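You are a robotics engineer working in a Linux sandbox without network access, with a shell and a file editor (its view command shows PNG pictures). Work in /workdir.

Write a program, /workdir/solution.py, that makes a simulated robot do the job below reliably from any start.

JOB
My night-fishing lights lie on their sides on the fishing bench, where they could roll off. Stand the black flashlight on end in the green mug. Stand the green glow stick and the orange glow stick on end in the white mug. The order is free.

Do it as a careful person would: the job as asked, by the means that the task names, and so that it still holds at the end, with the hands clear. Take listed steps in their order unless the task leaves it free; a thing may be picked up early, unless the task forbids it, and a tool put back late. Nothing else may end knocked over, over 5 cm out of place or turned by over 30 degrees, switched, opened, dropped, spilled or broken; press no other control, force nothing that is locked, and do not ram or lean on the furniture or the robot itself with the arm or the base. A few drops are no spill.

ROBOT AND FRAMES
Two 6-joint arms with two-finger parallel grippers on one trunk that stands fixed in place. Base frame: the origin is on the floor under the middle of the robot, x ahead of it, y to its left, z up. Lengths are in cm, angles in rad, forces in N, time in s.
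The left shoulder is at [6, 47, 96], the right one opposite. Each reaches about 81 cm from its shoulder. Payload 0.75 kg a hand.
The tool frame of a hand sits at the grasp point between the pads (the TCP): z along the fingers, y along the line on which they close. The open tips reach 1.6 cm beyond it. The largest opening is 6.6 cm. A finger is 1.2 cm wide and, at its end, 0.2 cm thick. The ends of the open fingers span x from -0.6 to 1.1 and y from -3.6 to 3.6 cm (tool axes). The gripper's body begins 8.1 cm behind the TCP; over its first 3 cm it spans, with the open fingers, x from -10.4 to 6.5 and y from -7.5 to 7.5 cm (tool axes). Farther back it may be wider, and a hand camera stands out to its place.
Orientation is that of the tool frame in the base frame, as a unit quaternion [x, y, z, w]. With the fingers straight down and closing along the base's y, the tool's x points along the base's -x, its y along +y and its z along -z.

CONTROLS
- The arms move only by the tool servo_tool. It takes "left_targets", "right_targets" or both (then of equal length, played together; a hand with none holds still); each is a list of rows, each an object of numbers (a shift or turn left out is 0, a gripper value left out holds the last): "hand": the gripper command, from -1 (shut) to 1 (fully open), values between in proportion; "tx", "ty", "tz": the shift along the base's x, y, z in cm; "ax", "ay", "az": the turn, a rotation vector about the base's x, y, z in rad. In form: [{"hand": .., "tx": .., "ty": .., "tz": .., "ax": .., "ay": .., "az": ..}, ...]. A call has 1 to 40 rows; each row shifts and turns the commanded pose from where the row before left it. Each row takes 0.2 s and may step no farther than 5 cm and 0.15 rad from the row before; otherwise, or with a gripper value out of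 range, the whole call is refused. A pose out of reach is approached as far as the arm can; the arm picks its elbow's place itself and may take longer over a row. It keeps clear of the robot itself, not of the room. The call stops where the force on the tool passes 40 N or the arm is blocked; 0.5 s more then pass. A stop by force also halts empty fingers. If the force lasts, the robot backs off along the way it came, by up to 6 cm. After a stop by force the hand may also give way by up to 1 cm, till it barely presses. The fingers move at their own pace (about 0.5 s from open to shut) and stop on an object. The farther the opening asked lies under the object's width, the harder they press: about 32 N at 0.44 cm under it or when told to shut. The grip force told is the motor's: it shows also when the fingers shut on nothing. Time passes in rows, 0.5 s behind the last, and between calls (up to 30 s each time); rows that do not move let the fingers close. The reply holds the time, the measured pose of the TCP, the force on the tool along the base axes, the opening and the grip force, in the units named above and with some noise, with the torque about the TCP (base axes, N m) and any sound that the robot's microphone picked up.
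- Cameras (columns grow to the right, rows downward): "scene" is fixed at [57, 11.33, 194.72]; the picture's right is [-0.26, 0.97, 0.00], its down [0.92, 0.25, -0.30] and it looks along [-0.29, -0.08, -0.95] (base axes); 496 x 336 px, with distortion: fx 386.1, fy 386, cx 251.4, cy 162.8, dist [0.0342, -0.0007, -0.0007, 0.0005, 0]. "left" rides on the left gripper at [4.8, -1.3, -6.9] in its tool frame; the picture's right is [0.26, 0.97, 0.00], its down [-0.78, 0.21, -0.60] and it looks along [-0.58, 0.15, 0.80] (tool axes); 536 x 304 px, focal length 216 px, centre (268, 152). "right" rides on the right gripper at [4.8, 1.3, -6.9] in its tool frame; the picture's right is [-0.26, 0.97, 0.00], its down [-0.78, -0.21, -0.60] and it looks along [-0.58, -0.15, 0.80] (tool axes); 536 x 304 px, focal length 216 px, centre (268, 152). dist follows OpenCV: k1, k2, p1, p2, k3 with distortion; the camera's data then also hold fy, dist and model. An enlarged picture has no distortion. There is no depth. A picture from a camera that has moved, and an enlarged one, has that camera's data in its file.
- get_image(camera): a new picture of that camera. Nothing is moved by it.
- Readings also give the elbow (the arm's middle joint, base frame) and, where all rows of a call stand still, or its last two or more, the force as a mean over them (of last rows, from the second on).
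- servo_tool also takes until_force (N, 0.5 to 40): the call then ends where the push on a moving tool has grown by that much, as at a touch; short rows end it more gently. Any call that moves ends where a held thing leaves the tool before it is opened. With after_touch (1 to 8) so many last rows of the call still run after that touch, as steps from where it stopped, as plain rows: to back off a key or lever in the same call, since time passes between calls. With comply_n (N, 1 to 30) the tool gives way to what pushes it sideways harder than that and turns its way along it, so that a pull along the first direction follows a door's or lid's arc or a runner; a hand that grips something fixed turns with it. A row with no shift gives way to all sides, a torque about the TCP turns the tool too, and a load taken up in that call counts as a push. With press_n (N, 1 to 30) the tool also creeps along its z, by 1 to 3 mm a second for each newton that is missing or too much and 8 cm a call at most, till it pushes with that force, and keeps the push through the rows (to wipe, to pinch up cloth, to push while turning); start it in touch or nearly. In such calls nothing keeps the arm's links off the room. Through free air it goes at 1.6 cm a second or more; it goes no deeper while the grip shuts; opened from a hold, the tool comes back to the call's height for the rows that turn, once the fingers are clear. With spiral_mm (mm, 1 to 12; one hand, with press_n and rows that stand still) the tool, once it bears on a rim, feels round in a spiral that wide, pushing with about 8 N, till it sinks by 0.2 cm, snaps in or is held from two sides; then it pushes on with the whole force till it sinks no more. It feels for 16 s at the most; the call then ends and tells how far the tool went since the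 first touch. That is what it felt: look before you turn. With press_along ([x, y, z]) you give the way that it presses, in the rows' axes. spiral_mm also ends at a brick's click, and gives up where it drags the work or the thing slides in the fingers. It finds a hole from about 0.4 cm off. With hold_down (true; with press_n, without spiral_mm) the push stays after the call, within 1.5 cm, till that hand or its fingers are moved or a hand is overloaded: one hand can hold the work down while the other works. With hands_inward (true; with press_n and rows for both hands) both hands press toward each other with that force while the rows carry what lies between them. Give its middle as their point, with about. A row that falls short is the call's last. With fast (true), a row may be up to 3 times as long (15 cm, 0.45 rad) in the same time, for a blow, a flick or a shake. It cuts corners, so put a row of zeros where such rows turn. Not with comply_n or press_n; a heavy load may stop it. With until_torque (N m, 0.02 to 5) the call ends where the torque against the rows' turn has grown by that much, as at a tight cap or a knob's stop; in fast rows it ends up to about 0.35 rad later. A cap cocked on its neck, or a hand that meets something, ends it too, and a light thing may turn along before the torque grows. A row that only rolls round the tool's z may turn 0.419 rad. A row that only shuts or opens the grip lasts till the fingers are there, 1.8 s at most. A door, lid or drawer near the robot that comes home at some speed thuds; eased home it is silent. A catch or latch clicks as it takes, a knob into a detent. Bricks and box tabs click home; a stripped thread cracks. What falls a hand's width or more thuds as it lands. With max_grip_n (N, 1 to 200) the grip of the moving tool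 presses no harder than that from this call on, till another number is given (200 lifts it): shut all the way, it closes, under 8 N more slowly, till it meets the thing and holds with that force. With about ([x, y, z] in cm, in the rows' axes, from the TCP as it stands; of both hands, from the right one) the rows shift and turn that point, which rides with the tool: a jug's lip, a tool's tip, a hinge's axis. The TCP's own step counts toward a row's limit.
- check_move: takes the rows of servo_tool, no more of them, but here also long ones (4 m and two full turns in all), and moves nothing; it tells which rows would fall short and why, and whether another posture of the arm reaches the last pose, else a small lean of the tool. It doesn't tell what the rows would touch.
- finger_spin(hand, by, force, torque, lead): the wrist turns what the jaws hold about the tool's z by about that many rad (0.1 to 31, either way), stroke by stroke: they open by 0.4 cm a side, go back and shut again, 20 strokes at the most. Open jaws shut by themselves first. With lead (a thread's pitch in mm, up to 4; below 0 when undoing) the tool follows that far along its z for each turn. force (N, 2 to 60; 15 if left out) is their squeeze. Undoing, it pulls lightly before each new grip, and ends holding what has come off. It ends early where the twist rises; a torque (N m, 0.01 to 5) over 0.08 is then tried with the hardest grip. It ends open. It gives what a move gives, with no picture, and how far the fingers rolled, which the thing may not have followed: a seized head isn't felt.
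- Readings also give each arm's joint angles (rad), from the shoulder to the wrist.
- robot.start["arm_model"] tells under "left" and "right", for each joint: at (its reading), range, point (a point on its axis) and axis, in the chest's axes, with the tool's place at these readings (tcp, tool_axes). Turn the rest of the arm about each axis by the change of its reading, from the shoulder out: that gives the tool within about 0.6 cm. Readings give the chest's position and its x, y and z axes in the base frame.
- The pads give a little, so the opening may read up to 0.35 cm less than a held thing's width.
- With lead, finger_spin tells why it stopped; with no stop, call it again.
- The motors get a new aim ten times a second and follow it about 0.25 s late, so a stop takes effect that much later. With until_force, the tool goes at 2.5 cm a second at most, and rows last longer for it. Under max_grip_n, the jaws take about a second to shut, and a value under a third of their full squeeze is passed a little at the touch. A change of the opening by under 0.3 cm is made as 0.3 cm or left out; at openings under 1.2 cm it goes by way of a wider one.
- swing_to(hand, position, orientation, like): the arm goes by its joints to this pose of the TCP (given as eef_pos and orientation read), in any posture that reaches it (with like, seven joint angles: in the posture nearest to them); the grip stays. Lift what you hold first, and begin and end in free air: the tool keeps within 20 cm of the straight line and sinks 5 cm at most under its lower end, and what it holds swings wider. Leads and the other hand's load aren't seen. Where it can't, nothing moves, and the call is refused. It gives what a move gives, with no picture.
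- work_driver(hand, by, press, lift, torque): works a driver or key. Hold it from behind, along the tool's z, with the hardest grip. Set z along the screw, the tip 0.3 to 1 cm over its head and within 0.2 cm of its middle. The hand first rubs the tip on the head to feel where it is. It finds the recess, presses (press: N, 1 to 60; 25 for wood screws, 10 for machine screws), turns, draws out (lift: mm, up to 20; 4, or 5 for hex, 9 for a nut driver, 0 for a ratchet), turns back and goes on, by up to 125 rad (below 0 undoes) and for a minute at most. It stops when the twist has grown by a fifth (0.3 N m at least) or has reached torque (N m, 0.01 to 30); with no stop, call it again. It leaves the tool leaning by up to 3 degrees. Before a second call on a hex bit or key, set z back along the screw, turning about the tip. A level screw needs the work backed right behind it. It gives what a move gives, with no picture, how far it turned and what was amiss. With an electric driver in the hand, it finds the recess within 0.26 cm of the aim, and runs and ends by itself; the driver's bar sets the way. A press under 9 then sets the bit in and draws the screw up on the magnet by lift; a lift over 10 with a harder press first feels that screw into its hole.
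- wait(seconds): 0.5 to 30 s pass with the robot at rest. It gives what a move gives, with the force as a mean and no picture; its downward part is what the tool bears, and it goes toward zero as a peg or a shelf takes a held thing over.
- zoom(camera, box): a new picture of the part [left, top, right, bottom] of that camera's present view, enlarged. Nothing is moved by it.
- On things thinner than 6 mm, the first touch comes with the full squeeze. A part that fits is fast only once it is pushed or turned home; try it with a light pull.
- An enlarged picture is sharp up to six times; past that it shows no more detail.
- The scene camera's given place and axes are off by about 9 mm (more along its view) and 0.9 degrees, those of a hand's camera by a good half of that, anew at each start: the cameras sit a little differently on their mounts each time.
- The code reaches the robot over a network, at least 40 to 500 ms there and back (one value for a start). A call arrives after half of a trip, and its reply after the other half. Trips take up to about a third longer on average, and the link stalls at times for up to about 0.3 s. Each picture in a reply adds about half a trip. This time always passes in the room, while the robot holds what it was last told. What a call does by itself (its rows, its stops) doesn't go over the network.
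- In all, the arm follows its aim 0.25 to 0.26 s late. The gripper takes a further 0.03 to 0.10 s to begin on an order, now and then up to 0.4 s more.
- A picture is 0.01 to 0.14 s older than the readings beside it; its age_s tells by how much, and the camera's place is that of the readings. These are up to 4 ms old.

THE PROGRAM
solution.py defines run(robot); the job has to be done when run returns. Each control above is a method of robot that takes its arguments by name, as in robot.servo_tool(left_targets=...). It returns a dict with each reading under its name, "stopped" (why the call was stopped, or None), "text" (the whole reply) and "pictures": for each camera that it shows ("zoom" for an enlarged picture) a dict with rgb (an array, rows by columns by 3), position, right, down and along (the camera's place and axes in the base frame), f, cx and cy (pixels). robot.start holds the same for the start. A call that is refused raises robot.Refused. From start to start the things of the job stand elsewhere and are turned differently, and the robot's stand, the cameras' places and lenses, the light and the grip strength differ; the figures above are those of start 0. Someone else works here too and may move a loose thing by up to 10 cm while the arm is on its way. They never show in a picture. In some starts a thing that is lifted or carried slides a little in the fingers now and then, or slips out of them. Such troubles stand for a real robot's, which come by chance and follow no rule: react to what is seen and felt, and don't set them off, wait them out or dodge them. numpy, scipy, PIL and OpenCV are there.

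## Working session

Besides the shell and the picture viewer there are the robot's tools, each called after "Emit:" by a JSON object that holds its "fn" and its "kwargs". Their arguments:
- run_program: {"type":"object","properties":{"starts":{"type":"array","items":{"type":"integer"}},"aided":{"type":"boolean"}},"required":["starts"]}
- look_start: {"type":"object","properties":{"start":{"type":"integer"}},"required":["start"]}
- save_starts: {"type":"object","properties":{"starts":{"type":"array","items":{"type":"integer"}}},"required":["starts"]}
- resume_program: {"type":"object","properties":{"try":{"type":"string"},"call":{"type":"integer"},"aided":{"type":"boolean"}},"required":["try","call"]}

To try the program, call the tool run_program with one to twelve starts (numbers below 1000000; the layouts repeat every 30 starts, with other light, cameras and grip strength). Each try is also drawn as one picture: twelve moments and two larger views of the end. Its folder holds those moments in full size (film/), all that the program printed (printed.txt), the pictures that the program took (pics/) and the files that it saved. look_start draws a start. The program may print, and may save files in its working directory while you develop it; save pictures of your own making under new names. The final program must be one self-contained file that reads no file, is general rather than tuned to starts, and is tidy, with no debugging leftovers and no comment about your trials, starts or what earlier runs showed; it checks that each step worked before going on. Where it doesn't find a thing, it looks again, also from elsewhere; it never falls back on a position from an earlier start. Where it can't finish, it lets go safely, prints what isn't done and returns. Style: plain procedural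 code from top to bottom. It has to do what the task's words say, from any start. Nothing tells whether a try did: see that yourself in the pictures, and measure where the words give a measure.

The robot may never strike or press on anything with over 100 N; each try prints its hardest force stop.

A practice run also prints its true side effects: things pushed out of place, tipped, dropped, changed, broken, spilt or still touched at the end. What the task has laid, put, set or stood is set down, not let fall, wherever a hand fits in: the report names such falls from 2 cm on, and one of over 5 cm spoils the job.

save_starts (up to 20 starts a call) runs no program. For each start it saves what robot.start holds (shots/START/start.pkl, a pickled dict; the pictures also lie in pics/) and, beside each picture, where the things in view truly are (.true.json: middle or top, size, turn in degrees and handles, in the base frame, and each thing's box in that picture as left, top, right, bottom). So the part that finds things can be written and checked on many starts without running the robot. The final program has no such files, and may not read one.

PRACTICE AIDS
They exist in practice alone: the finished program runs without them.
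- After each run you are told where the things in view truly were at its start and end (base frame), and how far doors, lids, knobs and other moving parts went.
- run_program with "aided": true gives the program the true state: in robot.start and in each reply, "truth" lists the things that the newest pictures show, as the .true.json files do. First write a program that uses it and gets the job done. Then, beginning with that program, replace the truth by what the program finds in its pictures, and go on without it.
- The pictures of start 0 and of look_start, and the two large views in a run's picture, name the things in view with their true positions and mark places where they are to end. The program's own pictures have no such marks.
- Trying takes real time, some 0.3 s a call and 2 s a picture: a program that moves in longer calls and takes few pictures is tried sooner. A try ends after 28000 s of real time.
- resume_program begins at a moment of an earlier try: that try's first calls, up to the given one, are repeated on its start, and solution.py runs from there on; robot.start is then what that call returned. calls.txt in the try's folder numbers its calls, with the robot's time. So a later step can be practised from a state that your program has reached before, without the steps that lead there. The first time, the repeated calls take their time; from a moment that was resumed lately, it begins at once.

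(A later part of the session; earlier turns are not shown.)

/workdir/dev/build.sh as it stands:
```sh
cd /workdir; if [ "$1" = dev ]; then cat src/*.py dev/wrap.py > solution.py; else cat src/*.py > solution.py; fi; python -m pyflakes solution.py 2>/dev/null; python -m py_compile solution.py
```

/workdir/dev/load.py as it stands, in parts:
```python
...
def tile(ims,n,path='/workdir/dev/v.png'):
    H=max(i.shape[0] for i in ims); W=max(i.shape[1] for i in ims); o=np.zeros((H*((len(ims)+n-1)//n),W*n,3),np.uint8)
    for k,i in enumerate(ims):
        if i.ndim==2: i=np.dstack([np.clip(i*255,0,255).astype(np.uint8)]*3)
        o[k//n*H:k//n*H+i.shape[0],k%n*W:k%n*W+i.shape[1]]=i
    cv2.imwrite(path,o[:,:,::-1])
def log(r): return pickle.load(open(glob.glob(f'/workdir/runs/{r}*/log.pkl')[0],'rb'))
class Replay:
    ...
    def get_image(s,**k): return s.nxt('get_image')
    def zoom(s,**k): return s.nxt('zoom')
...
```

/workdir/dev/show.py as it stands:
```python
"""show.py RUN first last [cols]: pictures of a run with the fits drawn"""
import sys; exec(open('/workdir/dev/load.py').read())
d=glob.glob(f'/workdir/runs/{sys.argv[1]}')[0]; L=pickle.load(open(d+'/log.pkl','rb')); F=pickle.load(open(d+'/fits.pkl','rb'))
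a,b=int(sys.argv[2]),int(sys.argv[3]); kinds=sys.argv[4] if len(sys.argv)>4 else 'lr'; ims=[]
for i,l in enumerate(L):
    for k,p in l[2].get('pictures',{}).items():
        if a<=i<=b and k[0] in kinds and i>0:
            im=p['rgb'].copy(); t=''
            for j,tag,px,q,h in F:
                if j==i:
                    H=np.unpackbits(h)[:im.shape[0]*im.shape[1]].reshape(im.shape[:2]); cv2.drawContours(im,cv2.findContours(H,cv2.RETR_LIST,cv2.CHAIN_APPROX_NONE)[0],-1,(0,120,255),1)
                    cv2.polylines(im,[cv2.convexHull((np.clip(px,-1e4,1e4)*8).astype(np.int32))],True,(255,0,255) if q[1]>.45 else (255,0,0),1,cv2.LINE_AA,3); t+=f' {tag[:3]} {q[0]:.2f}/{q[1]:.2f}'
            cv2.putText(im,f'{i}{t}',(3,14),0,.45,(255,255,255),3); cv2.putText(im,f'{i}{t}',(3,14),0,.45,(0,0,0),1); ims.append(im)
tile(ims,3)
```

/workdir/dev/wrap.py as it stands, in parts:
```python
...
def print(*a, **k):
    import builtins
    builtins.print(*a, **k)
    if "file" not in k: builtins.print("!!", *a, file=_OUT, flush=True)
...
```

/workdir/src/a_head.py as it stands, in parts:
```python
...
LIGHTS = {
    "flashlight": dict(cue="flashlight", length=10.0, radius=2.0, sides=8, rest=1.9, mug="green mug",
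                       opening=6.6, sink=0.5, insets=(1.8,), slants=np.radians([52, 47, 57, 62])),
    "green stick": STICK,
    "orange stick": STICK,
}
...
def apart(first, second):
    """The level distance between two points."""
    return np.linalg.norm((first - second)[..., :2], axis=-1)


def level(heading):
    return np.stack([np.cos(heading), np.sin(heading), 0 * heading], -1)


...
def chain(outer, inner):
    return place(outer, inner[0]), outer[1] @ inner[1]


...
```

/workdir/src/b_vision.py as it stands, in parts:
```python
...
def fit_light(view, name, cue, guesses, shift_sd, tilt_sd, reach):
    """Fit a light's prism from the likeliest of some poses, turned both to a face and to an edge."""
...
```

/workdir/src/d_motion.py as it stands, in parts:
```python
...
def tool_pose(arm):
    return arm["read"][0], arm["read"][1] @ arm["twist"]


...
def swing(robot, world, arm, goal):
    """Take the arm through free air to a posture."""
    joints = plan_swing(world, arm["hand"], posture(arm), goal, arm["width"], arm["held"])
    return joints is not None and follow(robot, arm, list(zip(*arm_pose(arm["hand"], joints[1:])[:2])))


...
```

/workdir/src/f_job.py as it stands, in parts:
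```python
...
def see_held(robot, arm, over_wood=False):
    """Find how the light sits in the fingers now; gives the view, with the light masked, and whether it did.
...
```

View /workdir/dev/v.png

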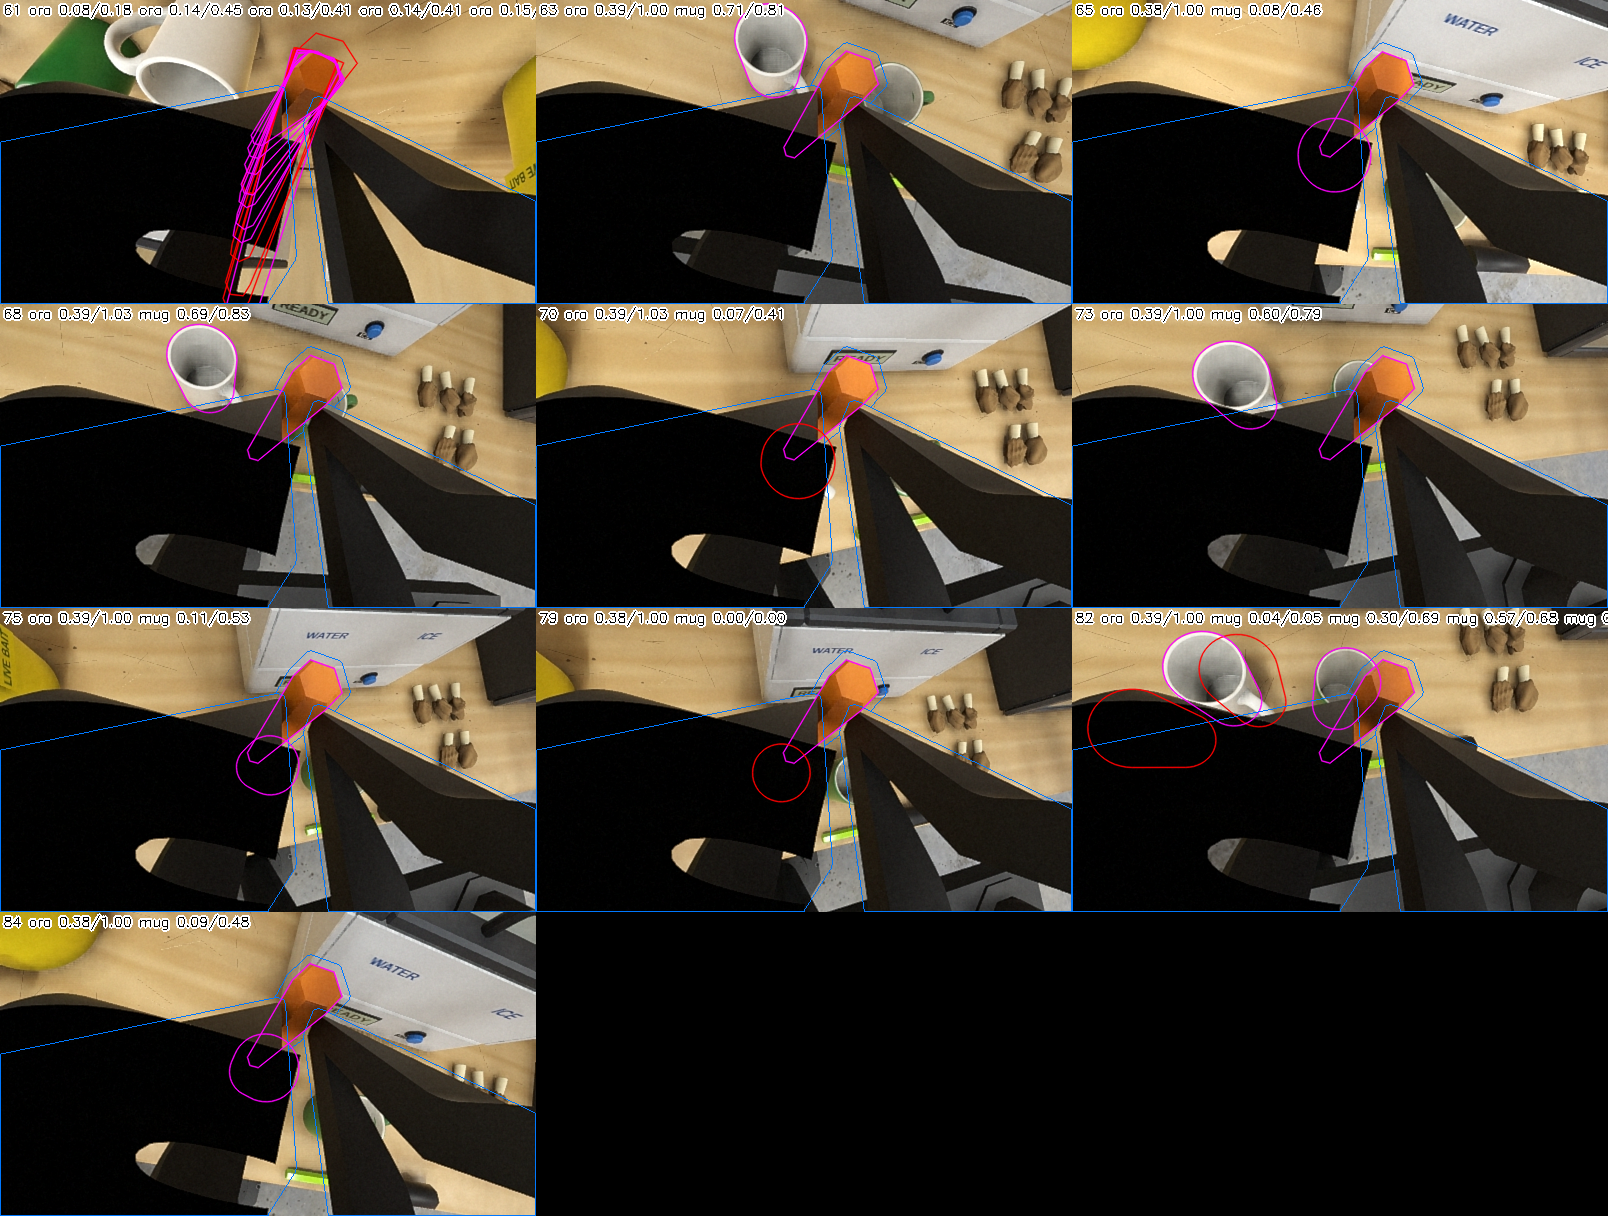

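```bash
cd /workdir; cat dev/hovers.py; python3 - <<'E'
exec(open('dev/load.py').read())
L=log('012_start20'); 
for i in (63,65): print(L[i][2]['truth'])
for r in sorted(glob.glob('runs/01[012]_*/states.pkl')):
    S=pickle.load(open(r,'rb')); m={}
    for s in S:
        if s['arm']: m[s['arm']['hand']]=s['arm']['mount'][0]
    print(r[5:16],m)
E
```

```text
"""collect the over-the-mug views of all runs -> dev/hovers.pkl"""
exec(open('/workdir/dev/load.py').read())
import re
out=[]
for d in sorted(glob.glob('/workdir/runs/009*')+glob.glob('/workdir/runs/01*')):
    try: L=pickle.load(open(d+'/log.pkl','rb')); F=pickle.load(open(d+'/fits.pkl','rb'))
    except Exception: continue
    lines=open(d+'/dev.txt').read().splitlines(); name=None
    for k,l in enumerate(lines):
        m=re.match(r'\[(\d+)\] plan_next: (\w+)',l)
        if m: name={'flashlight':'flashlight','green':'green stick','orange':'orange stick'}[m[2]]
        m=re.match(r'\[(\d+)\] see_held',l)
        if m and k+2<len(lines):
            i=int(m[1]); own=[x for x in lines if x.startswith(f'[{i}] ')]
            if any('locate_mug' in x for x in own) or not any('fit_mug' in x for x in own): continue
            f=[f for f in F if f[0]==i and f[1]=='mug'][-1]
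            T=L[i][2].get('truth'); 
            if T is None: continue
            T=T['things'] if isinstance(T,dict) else T; p=list(L[i][2]['pictures'].values())[0]
            ms=[(np.r_[(np.array(t['centre'])-1.87*level(np.radians(t['yaw'])))[:2],MUG_RIM],turn(np.radians(t['yaw'])*UP)) for t in T if t['name']=='mug']
            if not ms: continue
            c=min(ms,key=lambda c:np.linalg.norm(c[0]-p['position']))
            out.append(dict(tag=d.split('/')[-1].replace('_start','.')+f':{i}',name=name,pic=p,hidden=np.unpackbits(f[4])[:304*536].reshape(304,536),centre=c,q=f[3],px=f[2]))
pickle.dump(out,open('/workdir/dev/hovers.pkl','wb')); print(len(out),sum(o['name']=='flashlight' for o in out))
[{'name': 'flashlight', 'centre': [37.9, -22.6, 90.0], 'size': [10.0, 4.0, 4.0], 'yaw': 90.0, 'tilt': 0, 'foot_top_z': [88.0, 92.0]}, {'name': 'mug', 'centre': [47.7, -8.2, 92.7], 'size': [11.6, 7.8, 9.5], 'yaw': -72.0, 'tilt': 0, 'foot_top_z': [88.0, 97.5], 'handles': [[49.4, -13.3, 93.5]]}, {'name': 'glow stick', 'centre': [37.2, -9.0, 88.7], 'size': [14.0, 1.6, 1.4], 'yaw': 91.0, 'tilt': 0, 'foot_top_z': [88.0, 89.4]}, {'name': 'mug', 'centre': [48.1, 7.3, 92.7], 'size': [11.6, 7.8, 9.5], 'yaw': -130.0, 'tilt': 0, 'foot_top_z': [88.0, 97.5], 'handles': [[44.6, 3.2, 93.5]]}, {'name': 'glow stick', 'centre': [39.1, 3.8, 108.5], 'size': [14.0, 1.6, 1.4], 'yaw': -9.0, 'tilt': 94, 'foot_top_z': [101.4, 115.6]}, {'name': 'morel mushroom', 'centre': [47.2, -41.9, 89.3], 'size': [8.5, 3.2, 2.7], 'yaw': 172.0, 'tilt': 0, 'foot_top_z': [88.0, 90.7]}, {'name': 'morel mushroom', 'centre': [47.3, -36.8, 89.3], 'size': [8.5, 3.2, 2.7], 'yaw': 164.0, 'tilt': 0, 'foot_top_z': [88.0, 90.7]}, {'name': 'ice maker start button', 'centre': [62.1, -16.0, 94.0], 'handles': [[61.7, -16.0, 94.0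]], 'moves': 'slides', 'axis': [1.0, 0.0, 0.0], 'now': -0.0, 'shut_open': [0.0, 0.4]}, {'name': 'ice maker lid', 'centre': [72.7, -9.8, 109.4], 'handles': [[64.8, -9.8, 113.0]], 'moves': 'turns', 'axis': [0.0, 1.0, 0.0], 'pivot': [83.2, -2.0, 109.5], 'now': -0.0, 'shut_open': [0.0, 100.0]}, {'name': 'morel mushroom', 'centre': [58.2, -41.9, 89.3], 'size': [8.5, 3.2, 2.7], 'yaw': 172.0, 'tilt': 0, 'foot_top_z': [88.0, 90.7]}, {'name': 'morel mushroom', 'centre': [58.3, -37.2, 89.3], 'size': [8.5, 3.2, 2.7], 'yaw': -163.0, 'tilt': 0, 'foot_top_z': [88.0, 90.7]}, {'name': 'ice maker', 'centre': [73.0, -9.8, 98.2], 'size': [30.5, 20.0, 20.5], 'yaw': -90.0, 'tilt': 0, 'foot_top_z': [88.0, 108.5]}, {'name': 'morel mushroom', 'centre': [58.2, -32.1, 89.3], 'size': [8.5, 3.2, 2.7], 'yaw': -176.0, 'tilt': 0, 'foot_top_z': [88.0, 90.7]}, {'name': 'aerator switch', 'centre': [49.4, 42.5, 98.5], 'handles': [[48.6, 42.5, 98.1]], 'moves': 'turns', 'axis': [0.0, 1.0, 0.0], 'pivot': [51.1, 42.5, 99.3], 'now': -0.0, 'shut_open': [0.0, 50.0]}]
[{'name': 'flashlight', 'centre': [37.9, -22.6, 90.0], 'size': [10.0, 4.0, 4.0], 'yaw': 90.0, 'tilt': 0, 'foot_top_z': [88.0, 92.0]}, {'name': 'mug', 'centre': [47.7, -8.2, 92.7], 'size': [11.6, 7.8, 9.5], 'yaw': -72.0, 'tilt': 0, 'foot_top_z': [88.0, 97.5], 'handles': [[49.4, -13.3, 93.5]]}, {'name': 'glow stick', 'centre': [37.2, -9.0, 88.7], 'size': [14.0, 1.6, 1.4], 'yaw': 91.0, 'tilt': 0, 'foot_top_z': [88.0, 89.4]}, {'name': 'mug', 'centre': [48.1, 7.3, 92.7], 'size': [11.6, 7.8, 9.5], 'yaw': -130.0, 'tilt': 0, 'foot_top_z': [88.0, 97.5], 'handles': [[44.6, 3.2, 93.5]]}, {'name': 'glow stick', 'centre': [51.2, 8.8, 107.8], 'size': [14.0, 1.6, 1.4], 'yaw': 51.0, 'tilt': 89, 'foot_top_z': [100.7, 114.8]}, {'name': 'ice maker lid', 'centre': [72.7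, -9.8, 109.4], 'handles': [[64.8, -9.8, 113.0]], 'moves': 'turns', 'axis': [0.0, 1.0, 0.0], 'pivot': [83.2, -2.0, 109.5], 'now': -0.0, 'shut_open': [0.0, 100.0]}, {'name': 'morel mushroom', 'centre': [47.2, -41.9, 89.3], 'size': [8.5, 3.2, 2.7], 'yaw': 172.0, 'tilt': 0, 'foot_top_z': [88.0, 90.7]}, {'name': 'ice maker start button', 'centre': [62.1, -16.0, 94.0], 'handles': [[61.7, -16.0, 94.0]], 'moves': 'slides', 'axis': [1.0, 0.0, 0.0], 'now': -0.0, 'shut_open': [0.0, 0.4]}, {'name': 'morel mushroom', 'centre': [47.3, -36.8, 89.3], 'size': [8.5, 3.2, 2.7], 'yaw': 164.0, 'tilt': 0, 'foot_top_z': [88.0, 90.7]}, {'name': 'ice maker', 'centre': [73.0, -9.8, 98.2], 'size': [30.5, 20.0, 20.5], 'yaw': -90.0, 'tilt': 0, 'foot_top_z': [88.0, 108.5]}, {'name': 'aerator switch', 'centre': [49.4, 42.5, 98.5], 'handles': [[48.6, 42.5, 98.1]], 'moves': 'turns', 'axis': [0.0, 1.0, 0.0], 'pivot': [51.1, 42.5, 99.3], 'now': -0.0, 'shut_open': [0.0, 50.0]}, {'name': 'minnow pail', 'centre': [63.1, 42.0, 96.0], 'size': [20.0, 23.2, 16.0], 'yaw': -90.0, 'tilt': 0, 'foot_top_z': [88.0, 104.0]}, {'name': 'morel mushroom', 'centre': [58.2, -41.9, 89.3], 'size': [8.5, 3.2, 2.7], 'yaw': 172.0, 'tilt': 0, 'foot_top_z': [88.0, 90.7]}, {'name': 'morel mushroom', 'centre': [58.3, -37.2, 89.3], 'size': [8.5, 3.2, 2.7], 'yaw': -163.0, 'tilt': 0, 'foot_top_z': [88.0, 90.7]}, {'name': 'morel mushroom', 'centre': [58.2, -32.1, 89.3], 'size': [8.5, 3.2, 2.7], 'yaw': -176.0, 'tilt': 0, 'foot_top_z': [88.0, 90.7]}]
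010_start11 {'right': array([ 5.36,  1.3 , -7.63]), 'left': array([ 4.78, -1.35, -6.92])}
010_start27 {'right': array([ 4.1 ,  1.3 , -7.16]), 'left': array([ 5.66, -0.56, -7.85])}
010_start4/ {'right': array([ 4.51,  0.48, -6.32]), 'left': array([ 4.7 , -1.56, -7.15])}
010_start6/ {'right': array([ 4.82,  1.38, -7.49]), 'left': array([ 4.78, -1.16, -7.24])}
010_start7/ {'right': array([ 4.12,  0.76, -6.1 ]), 'left': array([ 5.18, -1.54, -7.34])}
010_start9/ {'right': array([ 4.65,  1.09, -7.1 ]), 'left': array([ 4.17, -1.2 , -7.02])}
011_start13 {'right': array([ 5.43,  1.64, -7.94]), 'left': array([ 5.3 , -1.69, -7.18])}
011_start14 {'right': array([ 4.2 ,  1.15, -5.92]), 'left': array([ 4.71, -1.87, -6.76])}
011_start15 {'right': array([ 4.89,  1.46, -7.27]), 'left': array([ 4.53, -1.31, -7.04])}
011_start16 {'right': array([ 4.77,  1.59, -6.43]), 'left': array([ 4.58, -0.97, -7.07])}
011_start4/ {'right': array([ 4.51,  0.48, -6.32]), 'left': array([ 4.7 , -1.56, -7.15])}
011_start6/ {'right': array([ 4.82,  1.38, -7.49]), 'left': array([ 4.78, -1.16, -7.24])}
012_start15 {'right': array([ 4.89,  1.46, -7.27]), 'left': array([ 4.53, -1.31, -7.04])}
012_start16 {'right': array([ 4.77,  1.59, -6.43]), 'left': array([ 4.58, -0.97, -7.07])}
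012_start17 {'right': array([ 4.77,  1.81, -7.13]), 'left': array([ 5.12, -1.2 , -6.67])}
012_start18 {'right': array([ 5.37,  1.05, -7.12]), 'left': array([ 3.74, -0.77, -5.58])}
012_start20 {'right': array([ 4.65,  1.34, -6.78]), 'left': array([ 3.6 , -1.97, -6.28])}
012_start21 {'right': array([ 4.81,  1.22, -6.79]), 'left': array([ 4.47, -1.19, -6.66])}
012_start22 {'right': array([ 4.64,  1.01, -6.57]), 'left': array([ 5.25, -1.36, -6.93])}
012_start24 {'right': array([ 5.06,  1.65, -6.75]), 'left': array([ 4.09, -0.82, -6.79])}
```

```bash
cd /workdir; cat > dev/t_xfer.py <<'E'
"""error of the aside look at the first hover: believed (foot - mug) against true"""
exec(open('/workdir/dev/load.py').read())
rows=[]
for r in sorted(glob.glob(f'/workdir/runs/{sys.argv[1] if len(sys.argv)>1 else "01[12]_*"}/states.pkl')) if (sys:=__import__('sys')) else 0: pass
E
cat > dev/t_xfer.py <<'E'
"""error of the aside look at the first hover: believed (foot - mug) against true"""
import sys,re; exec(open('/workdir/dev/load.py').read())
def true_light(T,name,near):
    c=[t for t in T if t['name']==('flashlight' if name=='flashlight' else 'glow stick')]
    if not c: return None
    t=min(c,key=lambda t:np.linalg.norm(np.array(t['centre'])-near)); 
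    return t if np.linalg.norm(np.array(t['centre'])-near)<5 else None
out=[]
for d in sorted(glob.glob(f'/workdir/runs/{sys.argv[1]}')):
    L=pickle.load(open(d+'/log.pkl','rb')); S=pickle.load(open(d+'/states.pkl','rb')); txt=open(d+'/dev.txt').read()
    for m in re.finditer(r'\[(\d+)\] locate_mug: \[([^\]]*)\][^\n]*\n\[\d+\] swing[^\n]*\n(?:\[\d+\] fit_light[^\n]*\n)*\[(\d+)\] see_held[^\n]*\n\[\d+\] fit_mug_below: mug \[([^\]]*)\].*q \[([^\]]*)\]',txt):
        i=int(m[3]); aside=np.array(m[2].split(),float); below=np.array(m[4].split(),float); q=np.array(m[5].split(),float)
        arm=[s for s in S if s['fn']=='see_held' and s['i']==i][0]['arm']; name=arm['held'][0]
        T=L[i][2]['truth']; light=chain(tool_pose(arm),arm['held'][1]); t=true_light(T,name,light[0])
        ms=[np.array(t['centre'])-1.87*level(np.radians(t['yaw'])) for t in T if t['name']=='mug']
        if t is None or not ms: continue
        mug=min(ms,key=lambda c:apart(c,aside))
        tl=np.radians(t['tilt']); h=LIGHTS[name]['length']/2
        true=(np.array(t['centre'])-mug)[:2]; 
        ea=true-(light[0]-aside)[:2]; eb=true-(light[0]-below)[:2]
        out.append((np.linalg.norm(ea),np.linalg.norm(eb),q[0]>.1 and q[1]>.45,name=='flashlight'))
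        if len(sys.argv)>2: print(d[-11:],i,name[:6],'aside err',ea,'below err',eb,q,'tilt',t['tilt'],t['yaw'],'believed tilt',np.degrees(np.arccos(-light[1][2,2])).round())
o=np.array(out,float)
for f in (0,1):
    k=o[:,3]==f; print('flash' if f else 'stick',k.sum(),'aside',np.percentile(o[k,0],[50,75,90,97,100]),'below',np.percentile(o[k&(o[:,2]>0),1],[50,75,90,97,100]))
E
python3 dev/t_xfer.py '01[12]_*' v | awk 'NR%1==0' | cut -c1-140 | grep -v start20 ; python3 dev/t_xfer.py '012_start20' 
```

```text
011_start13 39 flashl aside err [ 0.34 -1.16] below err [ 0.2  -0.67] [0.36 0.92] tilt 87 -19.0 believed tilt 0.0
011_start13 84 orange aside err [0.46 0.38] below err [ 0.63 -0.36] [0.28 0.72] tilt 92 155.0 believed tilt 4.0
011_start13 123 green  aside err [0.   0.49] below err [ 0.27 -0.42] [0.18 0.75] tilt 94 -19.0 believed tilt 4.0
011_start14 30 orange aside err [-1.24  1.54] below err [-0.2   0.98] [0.25 1.  ] tilt 90 25.0 believed tilt 4.0
011_start14 76 green  aside err [1.08 1.4 ] below err [0.74 0.22] [0.22 0.87] tilt 92 -43.0 believed tilt 3.0
011_start14 86 green  aside err [0.41 1.02] below err [0.69 0.22] [0.18 0.79] tilt 93 -52.0 believed tilt 3.0
011_start14 132 flashl aside err [0.31 0.76] below err [0.26 0.36] [0.21 0.82] tilt 91 -87.0 believed tilt 1.0
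011_start15 29 orange aside err [-0.04  1.89] below err [-0.22  0.73] [0.31 1.  ] tilt 88 16.0 believed tilt 4.0
011_start15 69 flashl aside err [ 0.18 -1.  ] below err [ 0.15 -0.47] [0.38 0.97] tilt 89 -61.0 believed tilt 0.0
011_start16 31 flashl aside err [ 0.26 -0.32] below err [0.28 0.04] [0.35 0.9 ] tilt 87 2.0 believed tilt 0.0
011_start16 73 green  aside err [-0.02  0.28] below err [-0.07 -0.09] [0.31 0.82] tilt 85 -16.0 believed tilt 4.0
/011_start4 30 flashl aside err [-0.4   0.88] below err [0.01 0.4 ] [0.43 0.84] tilt 92 102.0 believed tilt 0.0
/011_start4 73 orange aside err [0.09 2.43] below err [-0.25  0.81] [0.16 0.73] tilt 91 18.0 believed tilt 5.0
/011_start4 137 green  aside err [-0.43  0.67] below err [-0.39  0.27] [0.43 0.88] tilt 90 147.0 believed tilt 4.0
/011_start6 29 flashl aside err [-2.18  0.1 ] below err [-1.76  0.08] [0.27 0.72] tilt 58 4.0 believed tilt 0.0
/011_start6 58 flashl aside err [-1.89 -0.33] below err [-2.13  0.13] [0.23 0.73] tilt 47 -13.0 believed tilt 2.0
/011_start6 99 green  aside err [1.49 0.92] below err [0.02 0.69] [0.36 0.92] tilt 84 -135.0 believed tilt 5.0
/011_start6 142 orange aside err [-0.43 -3.42] below err [-0.54 -1.07] [0.23 1.  ] tilt 88 -140.0 believed tilt 4.0
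012_start15 72 orange aside err [-0.57 -0.2 ] below err [-0.35 -0.37] [0.37 0.79] tilt 87 -27.0 believed tilt 3.0
012_start15 115 green  aside err [2.42 0.95] below err [0.47 0.49] [0.33 0.88] tilt 90 -62.0 believed tilt 2.0
012_start15 157 flashl aside err [-0.67 -1.18] below err [ 0.02 -0.43] [0.28 0.91] tilt 90 130.0 believed tilt 0.0
012_start16 32 flashl aside err [ 0.55 -0.49] below err [ 0.37 -0.01] [0.33 0.8 ] tilt 87 -4.0 believed tilt 0.0
012_start16 90 green  aside err [ 0.46 -0.32] below err [0.05 0.43] [0.39 0.92] tilt 87 -155.0 believed tilt 4.0
012_start16 156 orange aside err [0.43 0.75] below err [-0.15  0.43] [0.33 0.84] tilt 91 144.0 believed tilt 3.0
012_start17 113 green  aside err [-1.01  0.46] below err [-0.32 -0.1 ] [0.34 1.  ] tilt 89 18.0 believed tilt 3.0
012_start17 156 orange aside err [-0.61 -0.86] below err [-0.8  -0.68] [0.19 0.69] tilt 87 29.0 believed tilt 3.0
012_start18 51 orange aside err [-0.22  0.21] below err [ 0.26 -0.39] [0.47 0.95] tilt 89 -25.0 believed tilt 4.0
012_start18 134 flashl aside err [ 0.56 -0.2 ] below err [-0.02  0.01] [0.43 0.94] tilt 88 -2.0 believed tilt 0.0
012_start21 31 green  aside err [-0.73  1.12] below err [-0.35  0.45] [0.28 0.68] tilt 87 18.0 believed tilt 4.0
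012_start21 96 flashl aside err [-0.61  0.62] below err [-0.56 -0.17] [0.27 0.69] tilt 92 4.0 believed tilt 0.0
012_start21 140 orange aside err [0.62 0.64] below err [0.62 0.15] [0.27 0.71] tilt 91 123.0 believed tilt 3.0
012_start21 149 orange aside err [0.41 0.16] below err [0.46 0.13] [0.18 0.61] tilt 91 88.0 believed tilt 3.0
012_start22 29 flashl aside err [-1.79  0.37] below err [-0.29 -0.02] [0.27 0.89] tilt 92 116.0 believed tilt 0.0
012_start22 69 green  aside err [-0.09  1.47] below err [-0.43  0.46] [0.32 0.77] tilt 87 83.0 believed tilt 3.0
012_start22 115 orange aside err [ 1.1  -0.17] below err [ 1.11 -0.32] [0.38 1.  ] tilt 95 154.0 believed tilt 4.0
012_start24 31 flashl aside err [ 0.41 -0.26] below err [ 0.2 -0.1] [0.3  0.87] tilt 89 -165.0 believed tilt 1.0
012_start24 77 green  aside err [-0.74 -0.5 ] below err [-0.57 -0.43] [0.41 0.85] tilt 89 152.0 believed tilt 3.0
012_start24 284 orange aside err [-0.63 -0.55] below err [-0.58 -0.47] [0.45 0.96] tilt 90 175.0 believed tilt 4.0
stick 56 aside [1.   1.48 1.9  2.61 3.45] below [0.69 0.81 1.17 2.7  3.61]
flash 14 aside [0.92 1.32 1.89 2.08 2.18] below [0.41 0.57 1.44 1.99 2.13]
stick 31 aside [0.99 1.48 1.77 1.98 2.62] below [3.03 3.32 3.49 3.57 3.61]
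flash 1 aside [0.5 0.5 0.5 0.5 0.5] below [0.27 0.27 0.27 0.27 0.27]
```

```bash
cd /workdir; grep -n "fit_light\|not where" runs/012_start18/dev.txt | sed -n 1,12p | cut -c1-150; python3 - <<'E'
import re
t=open('/workdir/runs/012_start18/dev.txt').read()
print(re.findall(r'\[(\d+)\] fit_light: green[^\n]*q \[([^\]]*)\]\n!! The green stick is not where',t))
E
python3 dev/show.py '012_start18*' 150 205 l
```

```text
13:[17] fit_light: green stick [45.93  5.4  89.42] z[ 0.99 -0.12 -0.06] q [0.9 1. ]
15:[19] fit_light: green stick [44.4   5.57 89.93] z[ 0.99 -0.11 -0.05] q [0.69 0.83]
17:[22] fit_light: green stick [45.98  5.63 89.  ] z[ 0.99 -0.11 -0.04] q [0.93 0.93]
18:!! The green stick is not where it was.
25:[36] fit_light: orange stick [52.71 39.66 89.69] z[ 0.92 -0.38 -0.05] q [0.98 0.98]
27:[38] fit_light: orange stick [51.17 39.98 90.53] z[ 0.92 -0.38 -0.07] q [0.66 0.8 ]
29:[40] fit_light: orange stick [52.33 39.61 89.71] z[ 0.92 -0.38 -0.05] q [0.95 0.95]
33:[47] fit_light: orange stick [-3.28 -0.09  3.45] z[-0.88  0.01  0.48] q [0.45 0.62]
34:[47] fit_light: orange stick [-4.53  0.    0.2 ] z[-0.95  0.   -0.31] q [0.15 0.25]
35:[47] fit_light: orange stick [-4.61  0.03  0.76] z[-0.98 -0.   -0.2 ] q [0.14 0.22]
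36:[47] fit_light: orange stick [-4.77 -0.03  1.42] z[-1.    0.01 -0.07] q [0.15 0.18]
37:[47] fit_light: orange stick [-4.72  0.01  1.45] z[-1.    0.    0.04] q [0.16 0.21]
[('22', '0.93 0.93'), ('163', '0.92 0.92'), ('183', '0.83 0.95'), ('200', '0.84 0.98'), ('217', '0.77 1.  '), ('235', '0.8 1. '), ('252', '0.83 0.98'), ('269', '0.85 0.96'), ('317', '0.76 0.95'), ('334', '0.86 0.98')]
```

View /workdir/dev/v.png

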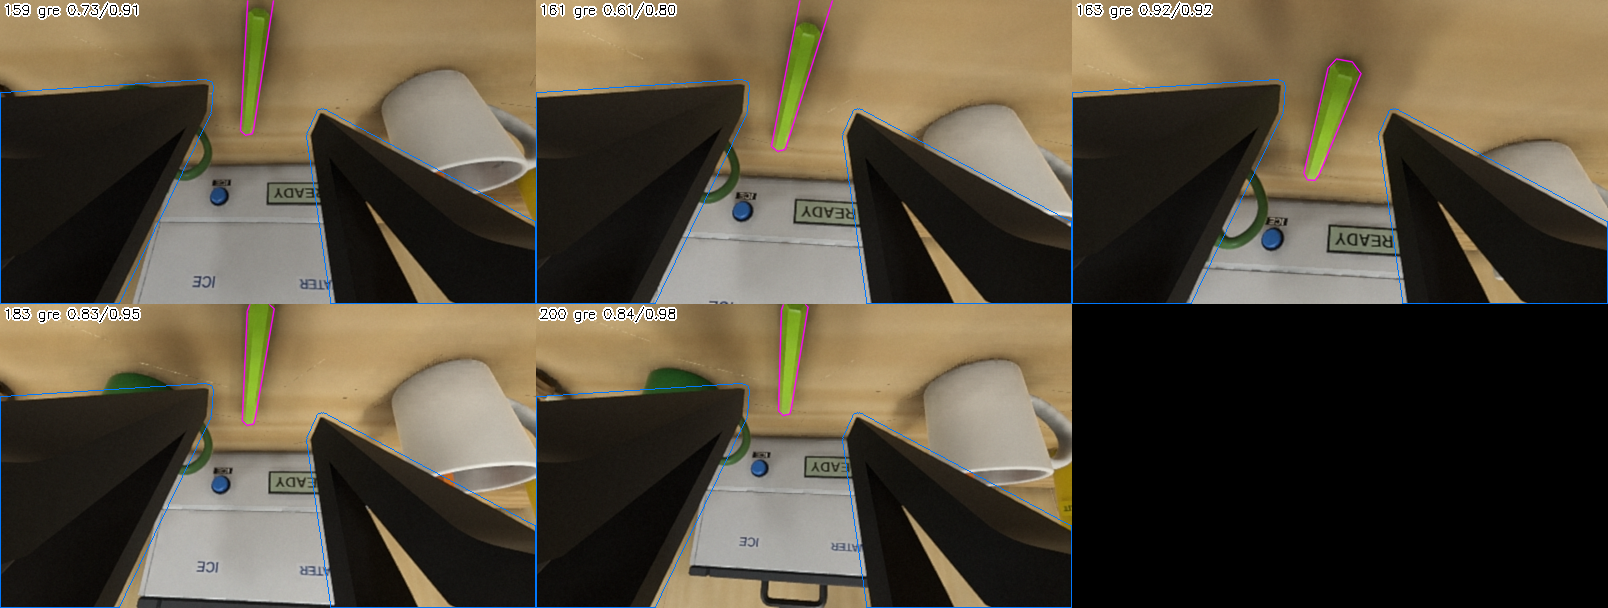

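```bash
cd /workdir; cat > solution.py <<'E'
import pickle
def run(robot):
    a = robot.get_image(camera="scene")
    b = robot.zoom(camera="scene", box=[190, 140, 314, 224])
    pickle.dump((a, b), open("x.pkl", "wb"))
E
head -3 runs/012_start20/calls.txt; sed -n 63,68p runs/012_start20/calls.txt | cut -c1-200
```

```text
1 2.4 s servo_tool
2 4.8 s servo_tool
3 4.9 s get_image
63 94.4 s get_image
64 97.7 s servo_tool
65 97.7 s get_image
66 98.7 s servo_tool
67 102.0 s servo_tool
68 102.0 s get_image
```

Emit:
{"fn": "resume_program", "kwargs": {"try": "012_start20", "call": 65, "aided": true}}

```text
start 20: the program ran to its end; ended at 98 s after 2 calls; force stops 0; side effects: glow stick is still touched; picture: runs/013_start20/film.png
truly, at the start (base frame, cm): flashlight middle [37.9, -22.6, 90.0], turned 90.0 degrees; mug middle [47.7, -8.2, 92.7], turned -72.0 degrees; glow stick middle [37.2, -9.0, 88.7], turned 91.0 degrees; mug middle [48.1, 7.3, 92.7], turned -130.0 degrees; glow stick middle [45.9, 23.5, 88.7], turned 136.0 degrees; morel mushroom middle [47.3, -36.8, 89.3], turned 164.0 degrees; ice maker start button middle [62.1, -16.0, 94.0], slid to -0.0 (shut 0.0, open 0.4); aerator switch middle [49.4, 42.5, 98.5], turned to -0.0 degrees (shut 0.0, open 50.0); morel mushroom middle [47.2, -41.9, 89.3], turned 172.0 degrees
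truly, at the end (base frame, cm): flashlight middle [37.9, -22.6, 90.0], turned 90.0 degrees; mug middle [47.7, -8.2, 92.7], turned -72.0 degrees; glow stick middle [37.2, -9.0, 88.7], turned 91.0 degrees; mug middle [48.1, 7.3, 92.7], turned -130.0 degrees; glow stick middle [51.2, 8.7, 107.7], turned 52.0 degrees; ice maker lid middle [72.7, -9.8, 109.4], turned to -0.0 degrees (shut 0.0, open 100.0); morel mushroom middle [47.2, -41.9, 89.3], turned 172.0 degrees; ice maker start button middle [62.1, -16.0, 94.0], slid to -0.0 (shut 0.0, open 0.4); morel mushroom middle [47.3, -36.8, 89.3], turned 164.0 degrees; ice maker middle [73.0, -9.8, 98.2], turned -90.0 degrees; aerator switch middle [49.4, 42.5, 98.5], turned to -0.0 degrees (shut 0.0, open 50.0); minnow pail middle [63.1, 42.0, 96.0], turned -90.0 degrees; dehydrator door middle [57.0, -70.4, 103.2], turned to 0.0 degrees (shut 0.0, open 120.0); morel mushroom middle [58.2, -41.9, 89.3], turned 172.0 degrees; morel mushroom middle [58.3, -37.2, 89.3], turned -163.0 degrees; morel mushroom middle [58.2, -32.1, 89.3], turned -176.0 degrees
truly, parts that move: ice maker start button slides from 0 (shut) to 4 (open) mm: -0 at the start, -0 to -0 on the way, -0 at the end; aerator switch turns from 0 (shut) to 50 (open) degrees: -0 at the start, -0 to -0 on the way, -0 at the end; dehydrator door turns from 0 (shut) to 120 (open) degrees: 0 at the start, 0 to 0 on the way, 0 at the end; ice maker lid turns from 0 (shut) to 100 (open) degrees: -0 at the start, -0 to -0 on the way, -0 at the end; camp cabinet third drawer slides from 0 (shut) to 392 (open) mm: 0 at the start, 0 to 0 on the way, 0 at the end
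```

```bash
cd /workdir; sh dev/build.sh dev; python3 - <<'E'
exec(open('dev/load.py').read())
a,b=pickle.load(open('runs/013_start20/x.pkl','rb')); L=log('012_start20')
tile([a['pictures']['scene']['rgb'],b['pictures']['zoom']['rgb'],L[16][2]['pictures']['left']['rgb']],3)
E
```

```text
(no output)
```

View /workdir/dev/v.png

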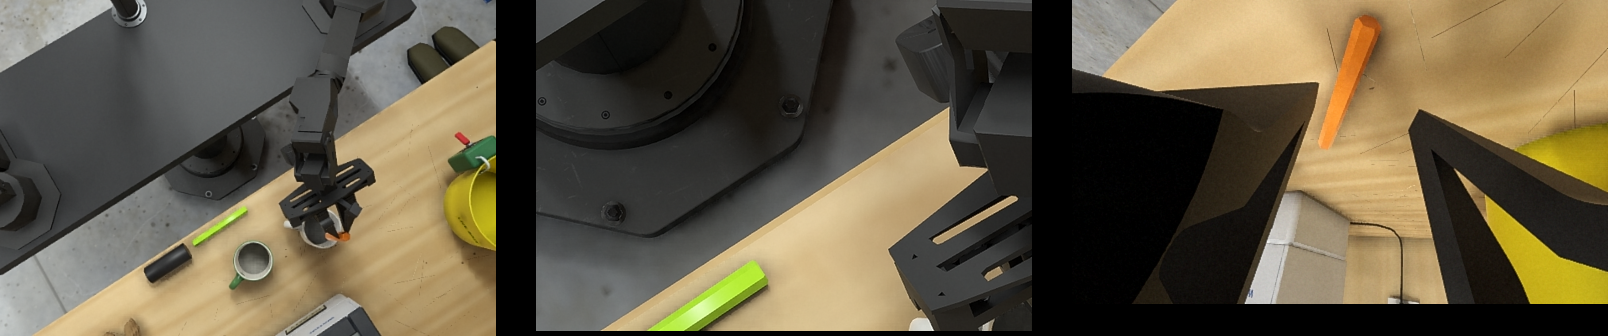

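```bash
cd /workdir; sed -n '/^\[11\] plan_next/,/^\[40\]/p' runs/012_start17/dev.txt | grep -v "fit_light.*q \[0.[0-3]" | cut -c1-220; python3 - <<'E'
exec(open('dev/load.py').read())
L=log('012_start17')
for i in list(range(20,34))+list(range(68,79))+list(range(223,227)):
    n,k,r=L[i]
    if n=='servo_tool':
        h='right' if 'right_targets' in k else 'left'; rows=k[h+'_targets']
        print(i,h,len(rows),np.sum([[x.get(a,0) for a in('tx','ty','tz')] for x in rows],0),rows[0].get('hand'),r[h+'_eef_pos'],'F',r[h+'_contact_force'],r[h+'_width'],np.array(r[h+'_joint angles'])[[0,1,3,4,5,6]],(r['stopped'] or '')[:260])
E
```

```text
[11] plan_next: flashlight right direct True slant 52 inset 1.8 y [0. 1. 0.] score 4.8
[12] set_fingers: 6.6 -> 6.6 at [ 29.5  -46.78 116.43] F [12.2, 2.0, 10.5] play [ 4. 16. 10.  4.  4.  4.]
[13] swing: True [ 38.58 -32.01 101.31] q [ 0.68 -0.27  2.16 -0.63  0.86  1.11]
[14] fit_light: flashlight [ 51.58 -34.62  88.63] z[ 0.99 -0.12 -0.05] q [0.86 0.86]
[15] go_to: True [ 43.39 -33.6   95.16] err [-0.19 -0.05  0.06] 0.4 misses [0.21]
[16] fit_light: flashlight [ 52.   -34.93  89.14] z[ 0.99 -0.14 -0.04] q [0.82 0.82]
[17] go_to: True [ 46.27 -34.09  92.5 ] err [0.05 0.1  0.18] 0.4 misses [0.22]
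[18] fit_light: flashlight [ 52.02 -35.07  89.33] z[ 0.98 -0.16 -0.06] q [0.72 0.72]
[19] go_to: True [ 47.58 -34.34  91.09] err [-0.15  0.06 -0.04] 0.5 misses [0.17]
[22] touch_down: z-nominal [4.84, 2.3, 0.67, -0.03, -0.36, -0.53] Fz [2.1, 2.6, 6.3, -4.7]
[23] set_fingers: 0.0 -> 3.81 at [ 47.96 -34.57  89.89] F [-6.3, -4.6, -4.7] play [ 4.   16.    7.72  4.    4.    4.  ]
[25] see_held: False tip in light [ 0.6  0.  -3.2] slant 52
[26] swing: True [ 59.45 -26.01 110.36] q [0.2  0.74 0.39 0.52 1.71 2.24]
[27] fit_light: flashlight [-3.17 -0.05  2.73] z[-0.78  0.    0.63] q [0.48 0.71]
[27] fit_light: flashlight [-3.   -0.    2.99] z[-0.73  0.    0.68] q [0.56 0.83]
[27] fit_light: flashlight [-2.15 -0.    3.83] z[-0.53 -0.    0.85] q [0.4  0.59]
[27] see_held: True tip in light [ 1.16 -0.42 -3.36] slant 47
[27] fit_mug: mug [ 54.15 -10.72  97.94] z[-0. -0.  1.] q [0.44 0.48]
[27] fit_mug: mug [ 54.04 -10.59  97.79] z[-0.01  0.01  1.  ] q [0.43 0.47]
[27] fit_mug: mug [ 42.91 -16.22  97.58] z[ 0. -0.  1.] q [0.12 0.19]
[27] fit_mug: mug [41.85 -1.94 97.39] z[-0.  0.  1.] q [0.05 0.05]
[27] locate_mug: [ 54.14 -10.73  97.93] twist [ 0.01 -0.06  0.01]
!!    STOPPED 28 stopped in row 5 (right hand): the force on the tool passed its limit at 40 N (the readings are from after the stop); the commanded pose is now the measured one
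[28] swing: False [ 58.35 -22.91 109.84] q [0.25 0.66 0.58 0.55 1.59 2.2 ]
!!    STOPPED 29 stopped in row 4 (right hand): the force on the tool passed its limit at 40 N (the readings are from after the stop); the commanded pose is now the measured one
[29] swing: False [ 58.05 -21.36 108.64] q [0.27 0.64 0.66 0.56 1.52 2.19]
!!    STOPPED 30 stopped in row 7 (right hand): the force on the tool passed its limit at 40 N (the readings are from after the stop); the commanded pose is now the measured one
[30] swing: False [ 57.33 -18.11 110.26] q [0.34 0.62 0.64 0.54 1.47 2.3 ]
[31] swing: True [ 54.34 -10.74 109.08] q [0.53 0.41 1.09 0.42 0.95 2.53]
[32] see_held: True tip in light [ 1.16 -0.42 -3.36] slant 47
[32] fit_mug_below: mug [ 55.45 -11.74  97.92] z[-0. -0.  1.] q [0.19 1.  ]
[35] go_to: True [ 55.4  -11.88 108.68] err [-0.06 -0.06  0.32] 0.5 misses [0.26, 0.39, 0.33]
[36] see_held: True tip in light [ 1.16 -0.42 -3.36] slant 47
[36] fit_mug_below: mug [ 55.48 -11.81  97.91] z[-0. -0.  1.] q [0.25 0.95]
[39] go_to: True [ 55.43 -11.94 104.66] err [0.01 0.   0.07] 0.1 misses [0.6, 0.45, 0.07]
[40] see_held: True tip in light [ 1.16 -0.42 -3.36] slant 47
20 right 2 [ 0.7  -0.15 -0.67] None [48.08, -34.41, 90.35] F [-12.7, -5.0, 2.6] 6.6 [ 0.45  0.14  2.11 -0.86  0.49  1.31] 
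21 right 1 [-0.54 -0.26 -0.81] None [48.14, -34.55, 90.02] F [2.5, 2.3, 6.3] 6.6 [ 0.45  0.14  2.12 -0.89  0.48  1.34] 
22 right 2 [0.23 0.27 0.91] None [47.94, -34.58, 89.85] F [-6.3, -4.6, -4.7] 6.6 [ 0.45  0.14  2.12 -0.87  0.48  1.32] 
23 right 1 [0 0 0] -1.0 [47.96, -34.57, 89.89] F [-3.1, -2.8, 0.0] 3.81 [ 0.45  0.14  2.12 -0.87  0.48  1.32] 
24 right 10 [ 0.08  0.32 14.43] None [48.46, -34.07, 102.91] F [1.9, -0.4, -11.2] 3.81 [ 0.46 -0.04  1.86 -0.51  0.83  0.87] 
26 right 24 [10.91  7.89  5.9 ] None [59.45, -26.01, 110.36] F [-27.1, -5.6, -13.5] 3.81 [0.2  0.74 0.39 0.52 1.71 2.24] 
28 right 15 [-6.21 15.36  1.28] None [58.35, -22.91, 109.84] F [-32.9, -7.7, -16.6] 3.81 [0.25 0.66 0.58 0.56 1.58 2.2 ] stopped in row 5 (right hand): the force on the tool passed its limit at 40 N (the readings are from after the stop); the commanded pose is now the measured one
29 right 14 [-4.6  12.15  1.24] None [58.05, -21.36, 108.64] F [-31.4, -8.8, -15.6] 3.81 [0.27 0.64 0.66 0.56 1.52 2.19] stopped in row 4 (right hand): the force on the tool passed its limit at 40 N (the readings are from after the stop); the commanded pose is now the measured one
30 right 15 [-4.33 10.59  2.43] None [57.33, -18.11, 110.26] F [-14.0, -3.3, -7.5] 3.81 [0.34 0.63 0.63 0.54 1.48 2.3 ] stopped in row 7 (right hand): the force on the tool passed its limit at 40 N (the readings are from after the stop); the commanded pose is now the measured one
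31 right 15 [-3.57  7.24  0.74] None [54.34, -10.74, 109.08] F [26.3, 14.5, 6.2] 3.81 [0.53 0.41 1.09 0.43 0.95 2.53] 
33 right 2 [ 1.06 -1.38 -0.46] None [55.17, -11.95, 108.57] F [25.1, 14.6, 6.5] 3.81 [0.5  0.4  1.14 0.48 0.91 2.47] 
68 right 4 [0.36 0.   1.71] None [45.5, -15.91, 90.6] F [-2.4, -1.7, -1.7] 4.0 [ 0.56  0.37  1.66  0.38  0.8  -1.35] 
69 right 1 [0 0 0] -1.0 [45.5, -15.96, 90.61] F [-5.8, -4.7, 0.3] 1.41 [ 0.56  0.37  1.66  0.38  0.81 -1.35] 
70 right 10 [-0.22  0.01 13.75] None [45.69, -15.67, 102.99] F [0.3, -1.4, -10.0] 1.39 [ 0.56  0.28  1.36  0.29  1.18 -1.2 ] 
72 right 30 [ 5.03 10.45  7.5 ] None [50.74, -5.21, 112.37] F [-15.5, -17.0, -11.1] 1.28 [ 0.77  0.72  0.35 -0.05  1.51 -3.01] 
74 right 17 [-1.41 13.64 -0.83] None [49.98, 1.63, 111.56] F [-13.5, -18.3, -12.2] 1.28 [ 0.93  0.7   0.52 -0.35  1.18 -2.69] stopped in row 10 (right hand): the force on the tool passed its limit at 40 N (the readings are from after the stop); the commanded pose is now the measured one
75 right 40 [-2.71  1.47 -1.83] None [50.89, 0.7, 112.25] F [-17.2, -22.3, -14.5] 1.25 [ 0.88  0.7   0.5  -0.24  1.18 -2.31] stopped in row 8 (right hand): the force on the tool passed its limit at 40 N (the readings are from after the stop); the commanded pose is now the measured one
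76 right 40 [ -4.01 -17.99  -7.69] None [50.99, 0.16, 111.25] F [-12.5, -16.1, -7.2] 1.25 [ 0.88  0.68  0.56 -0.24  1.16 -2.23] stopped in row 3 (right hand): the force on the tool passed its limit at 40 N (the readings are from after the stop); the commanded pose is now the measured one
77 right 19 [ -5.22 -28.35  -7.24] None [46.1, -27.88, 103.34] F [20.7, 6.4, 3.7] 1.25 [ 0.29  0.22  1.42  0.36  1.43 -1.36] 
78 right 14 [ -0.01  -0.26 -13.53] None [45.64, -28.29, 91.54] F [3.0, 1.4, 6.1] 1.25 [ 0.27  0.29  1.72  0.43  1.07 -1.55] 
223 right 23 [15.17 32.32 -9.13] None [44.13, -14.71, 107.39] F [-23.9, -19.5, -13.7] 6.6 [ 0.71  0.65  0.54 -0.01  1.99  0.71] 
225 right 22 [-15.07 -32.31   9.29] None [44.34, -16.24, 108.4] F [-23.6, -19.6, -15.0] 6.6 [ 0.68  0.61  0.59 -0.01  1.98  0.68] stopped in row 4 (right hand): the force on the tool passed its limit at 40 N (the readings are from after the stop); the commanded pose is now the measured one
226 right 4 [-2.19 -1.64  6.41] None [43.57, -16.58, 111.59] F [11.5, 9.7, 1.9] 6.6 [ 0.69  0.71  0.27 -0.02  2.2   0.67] 
```

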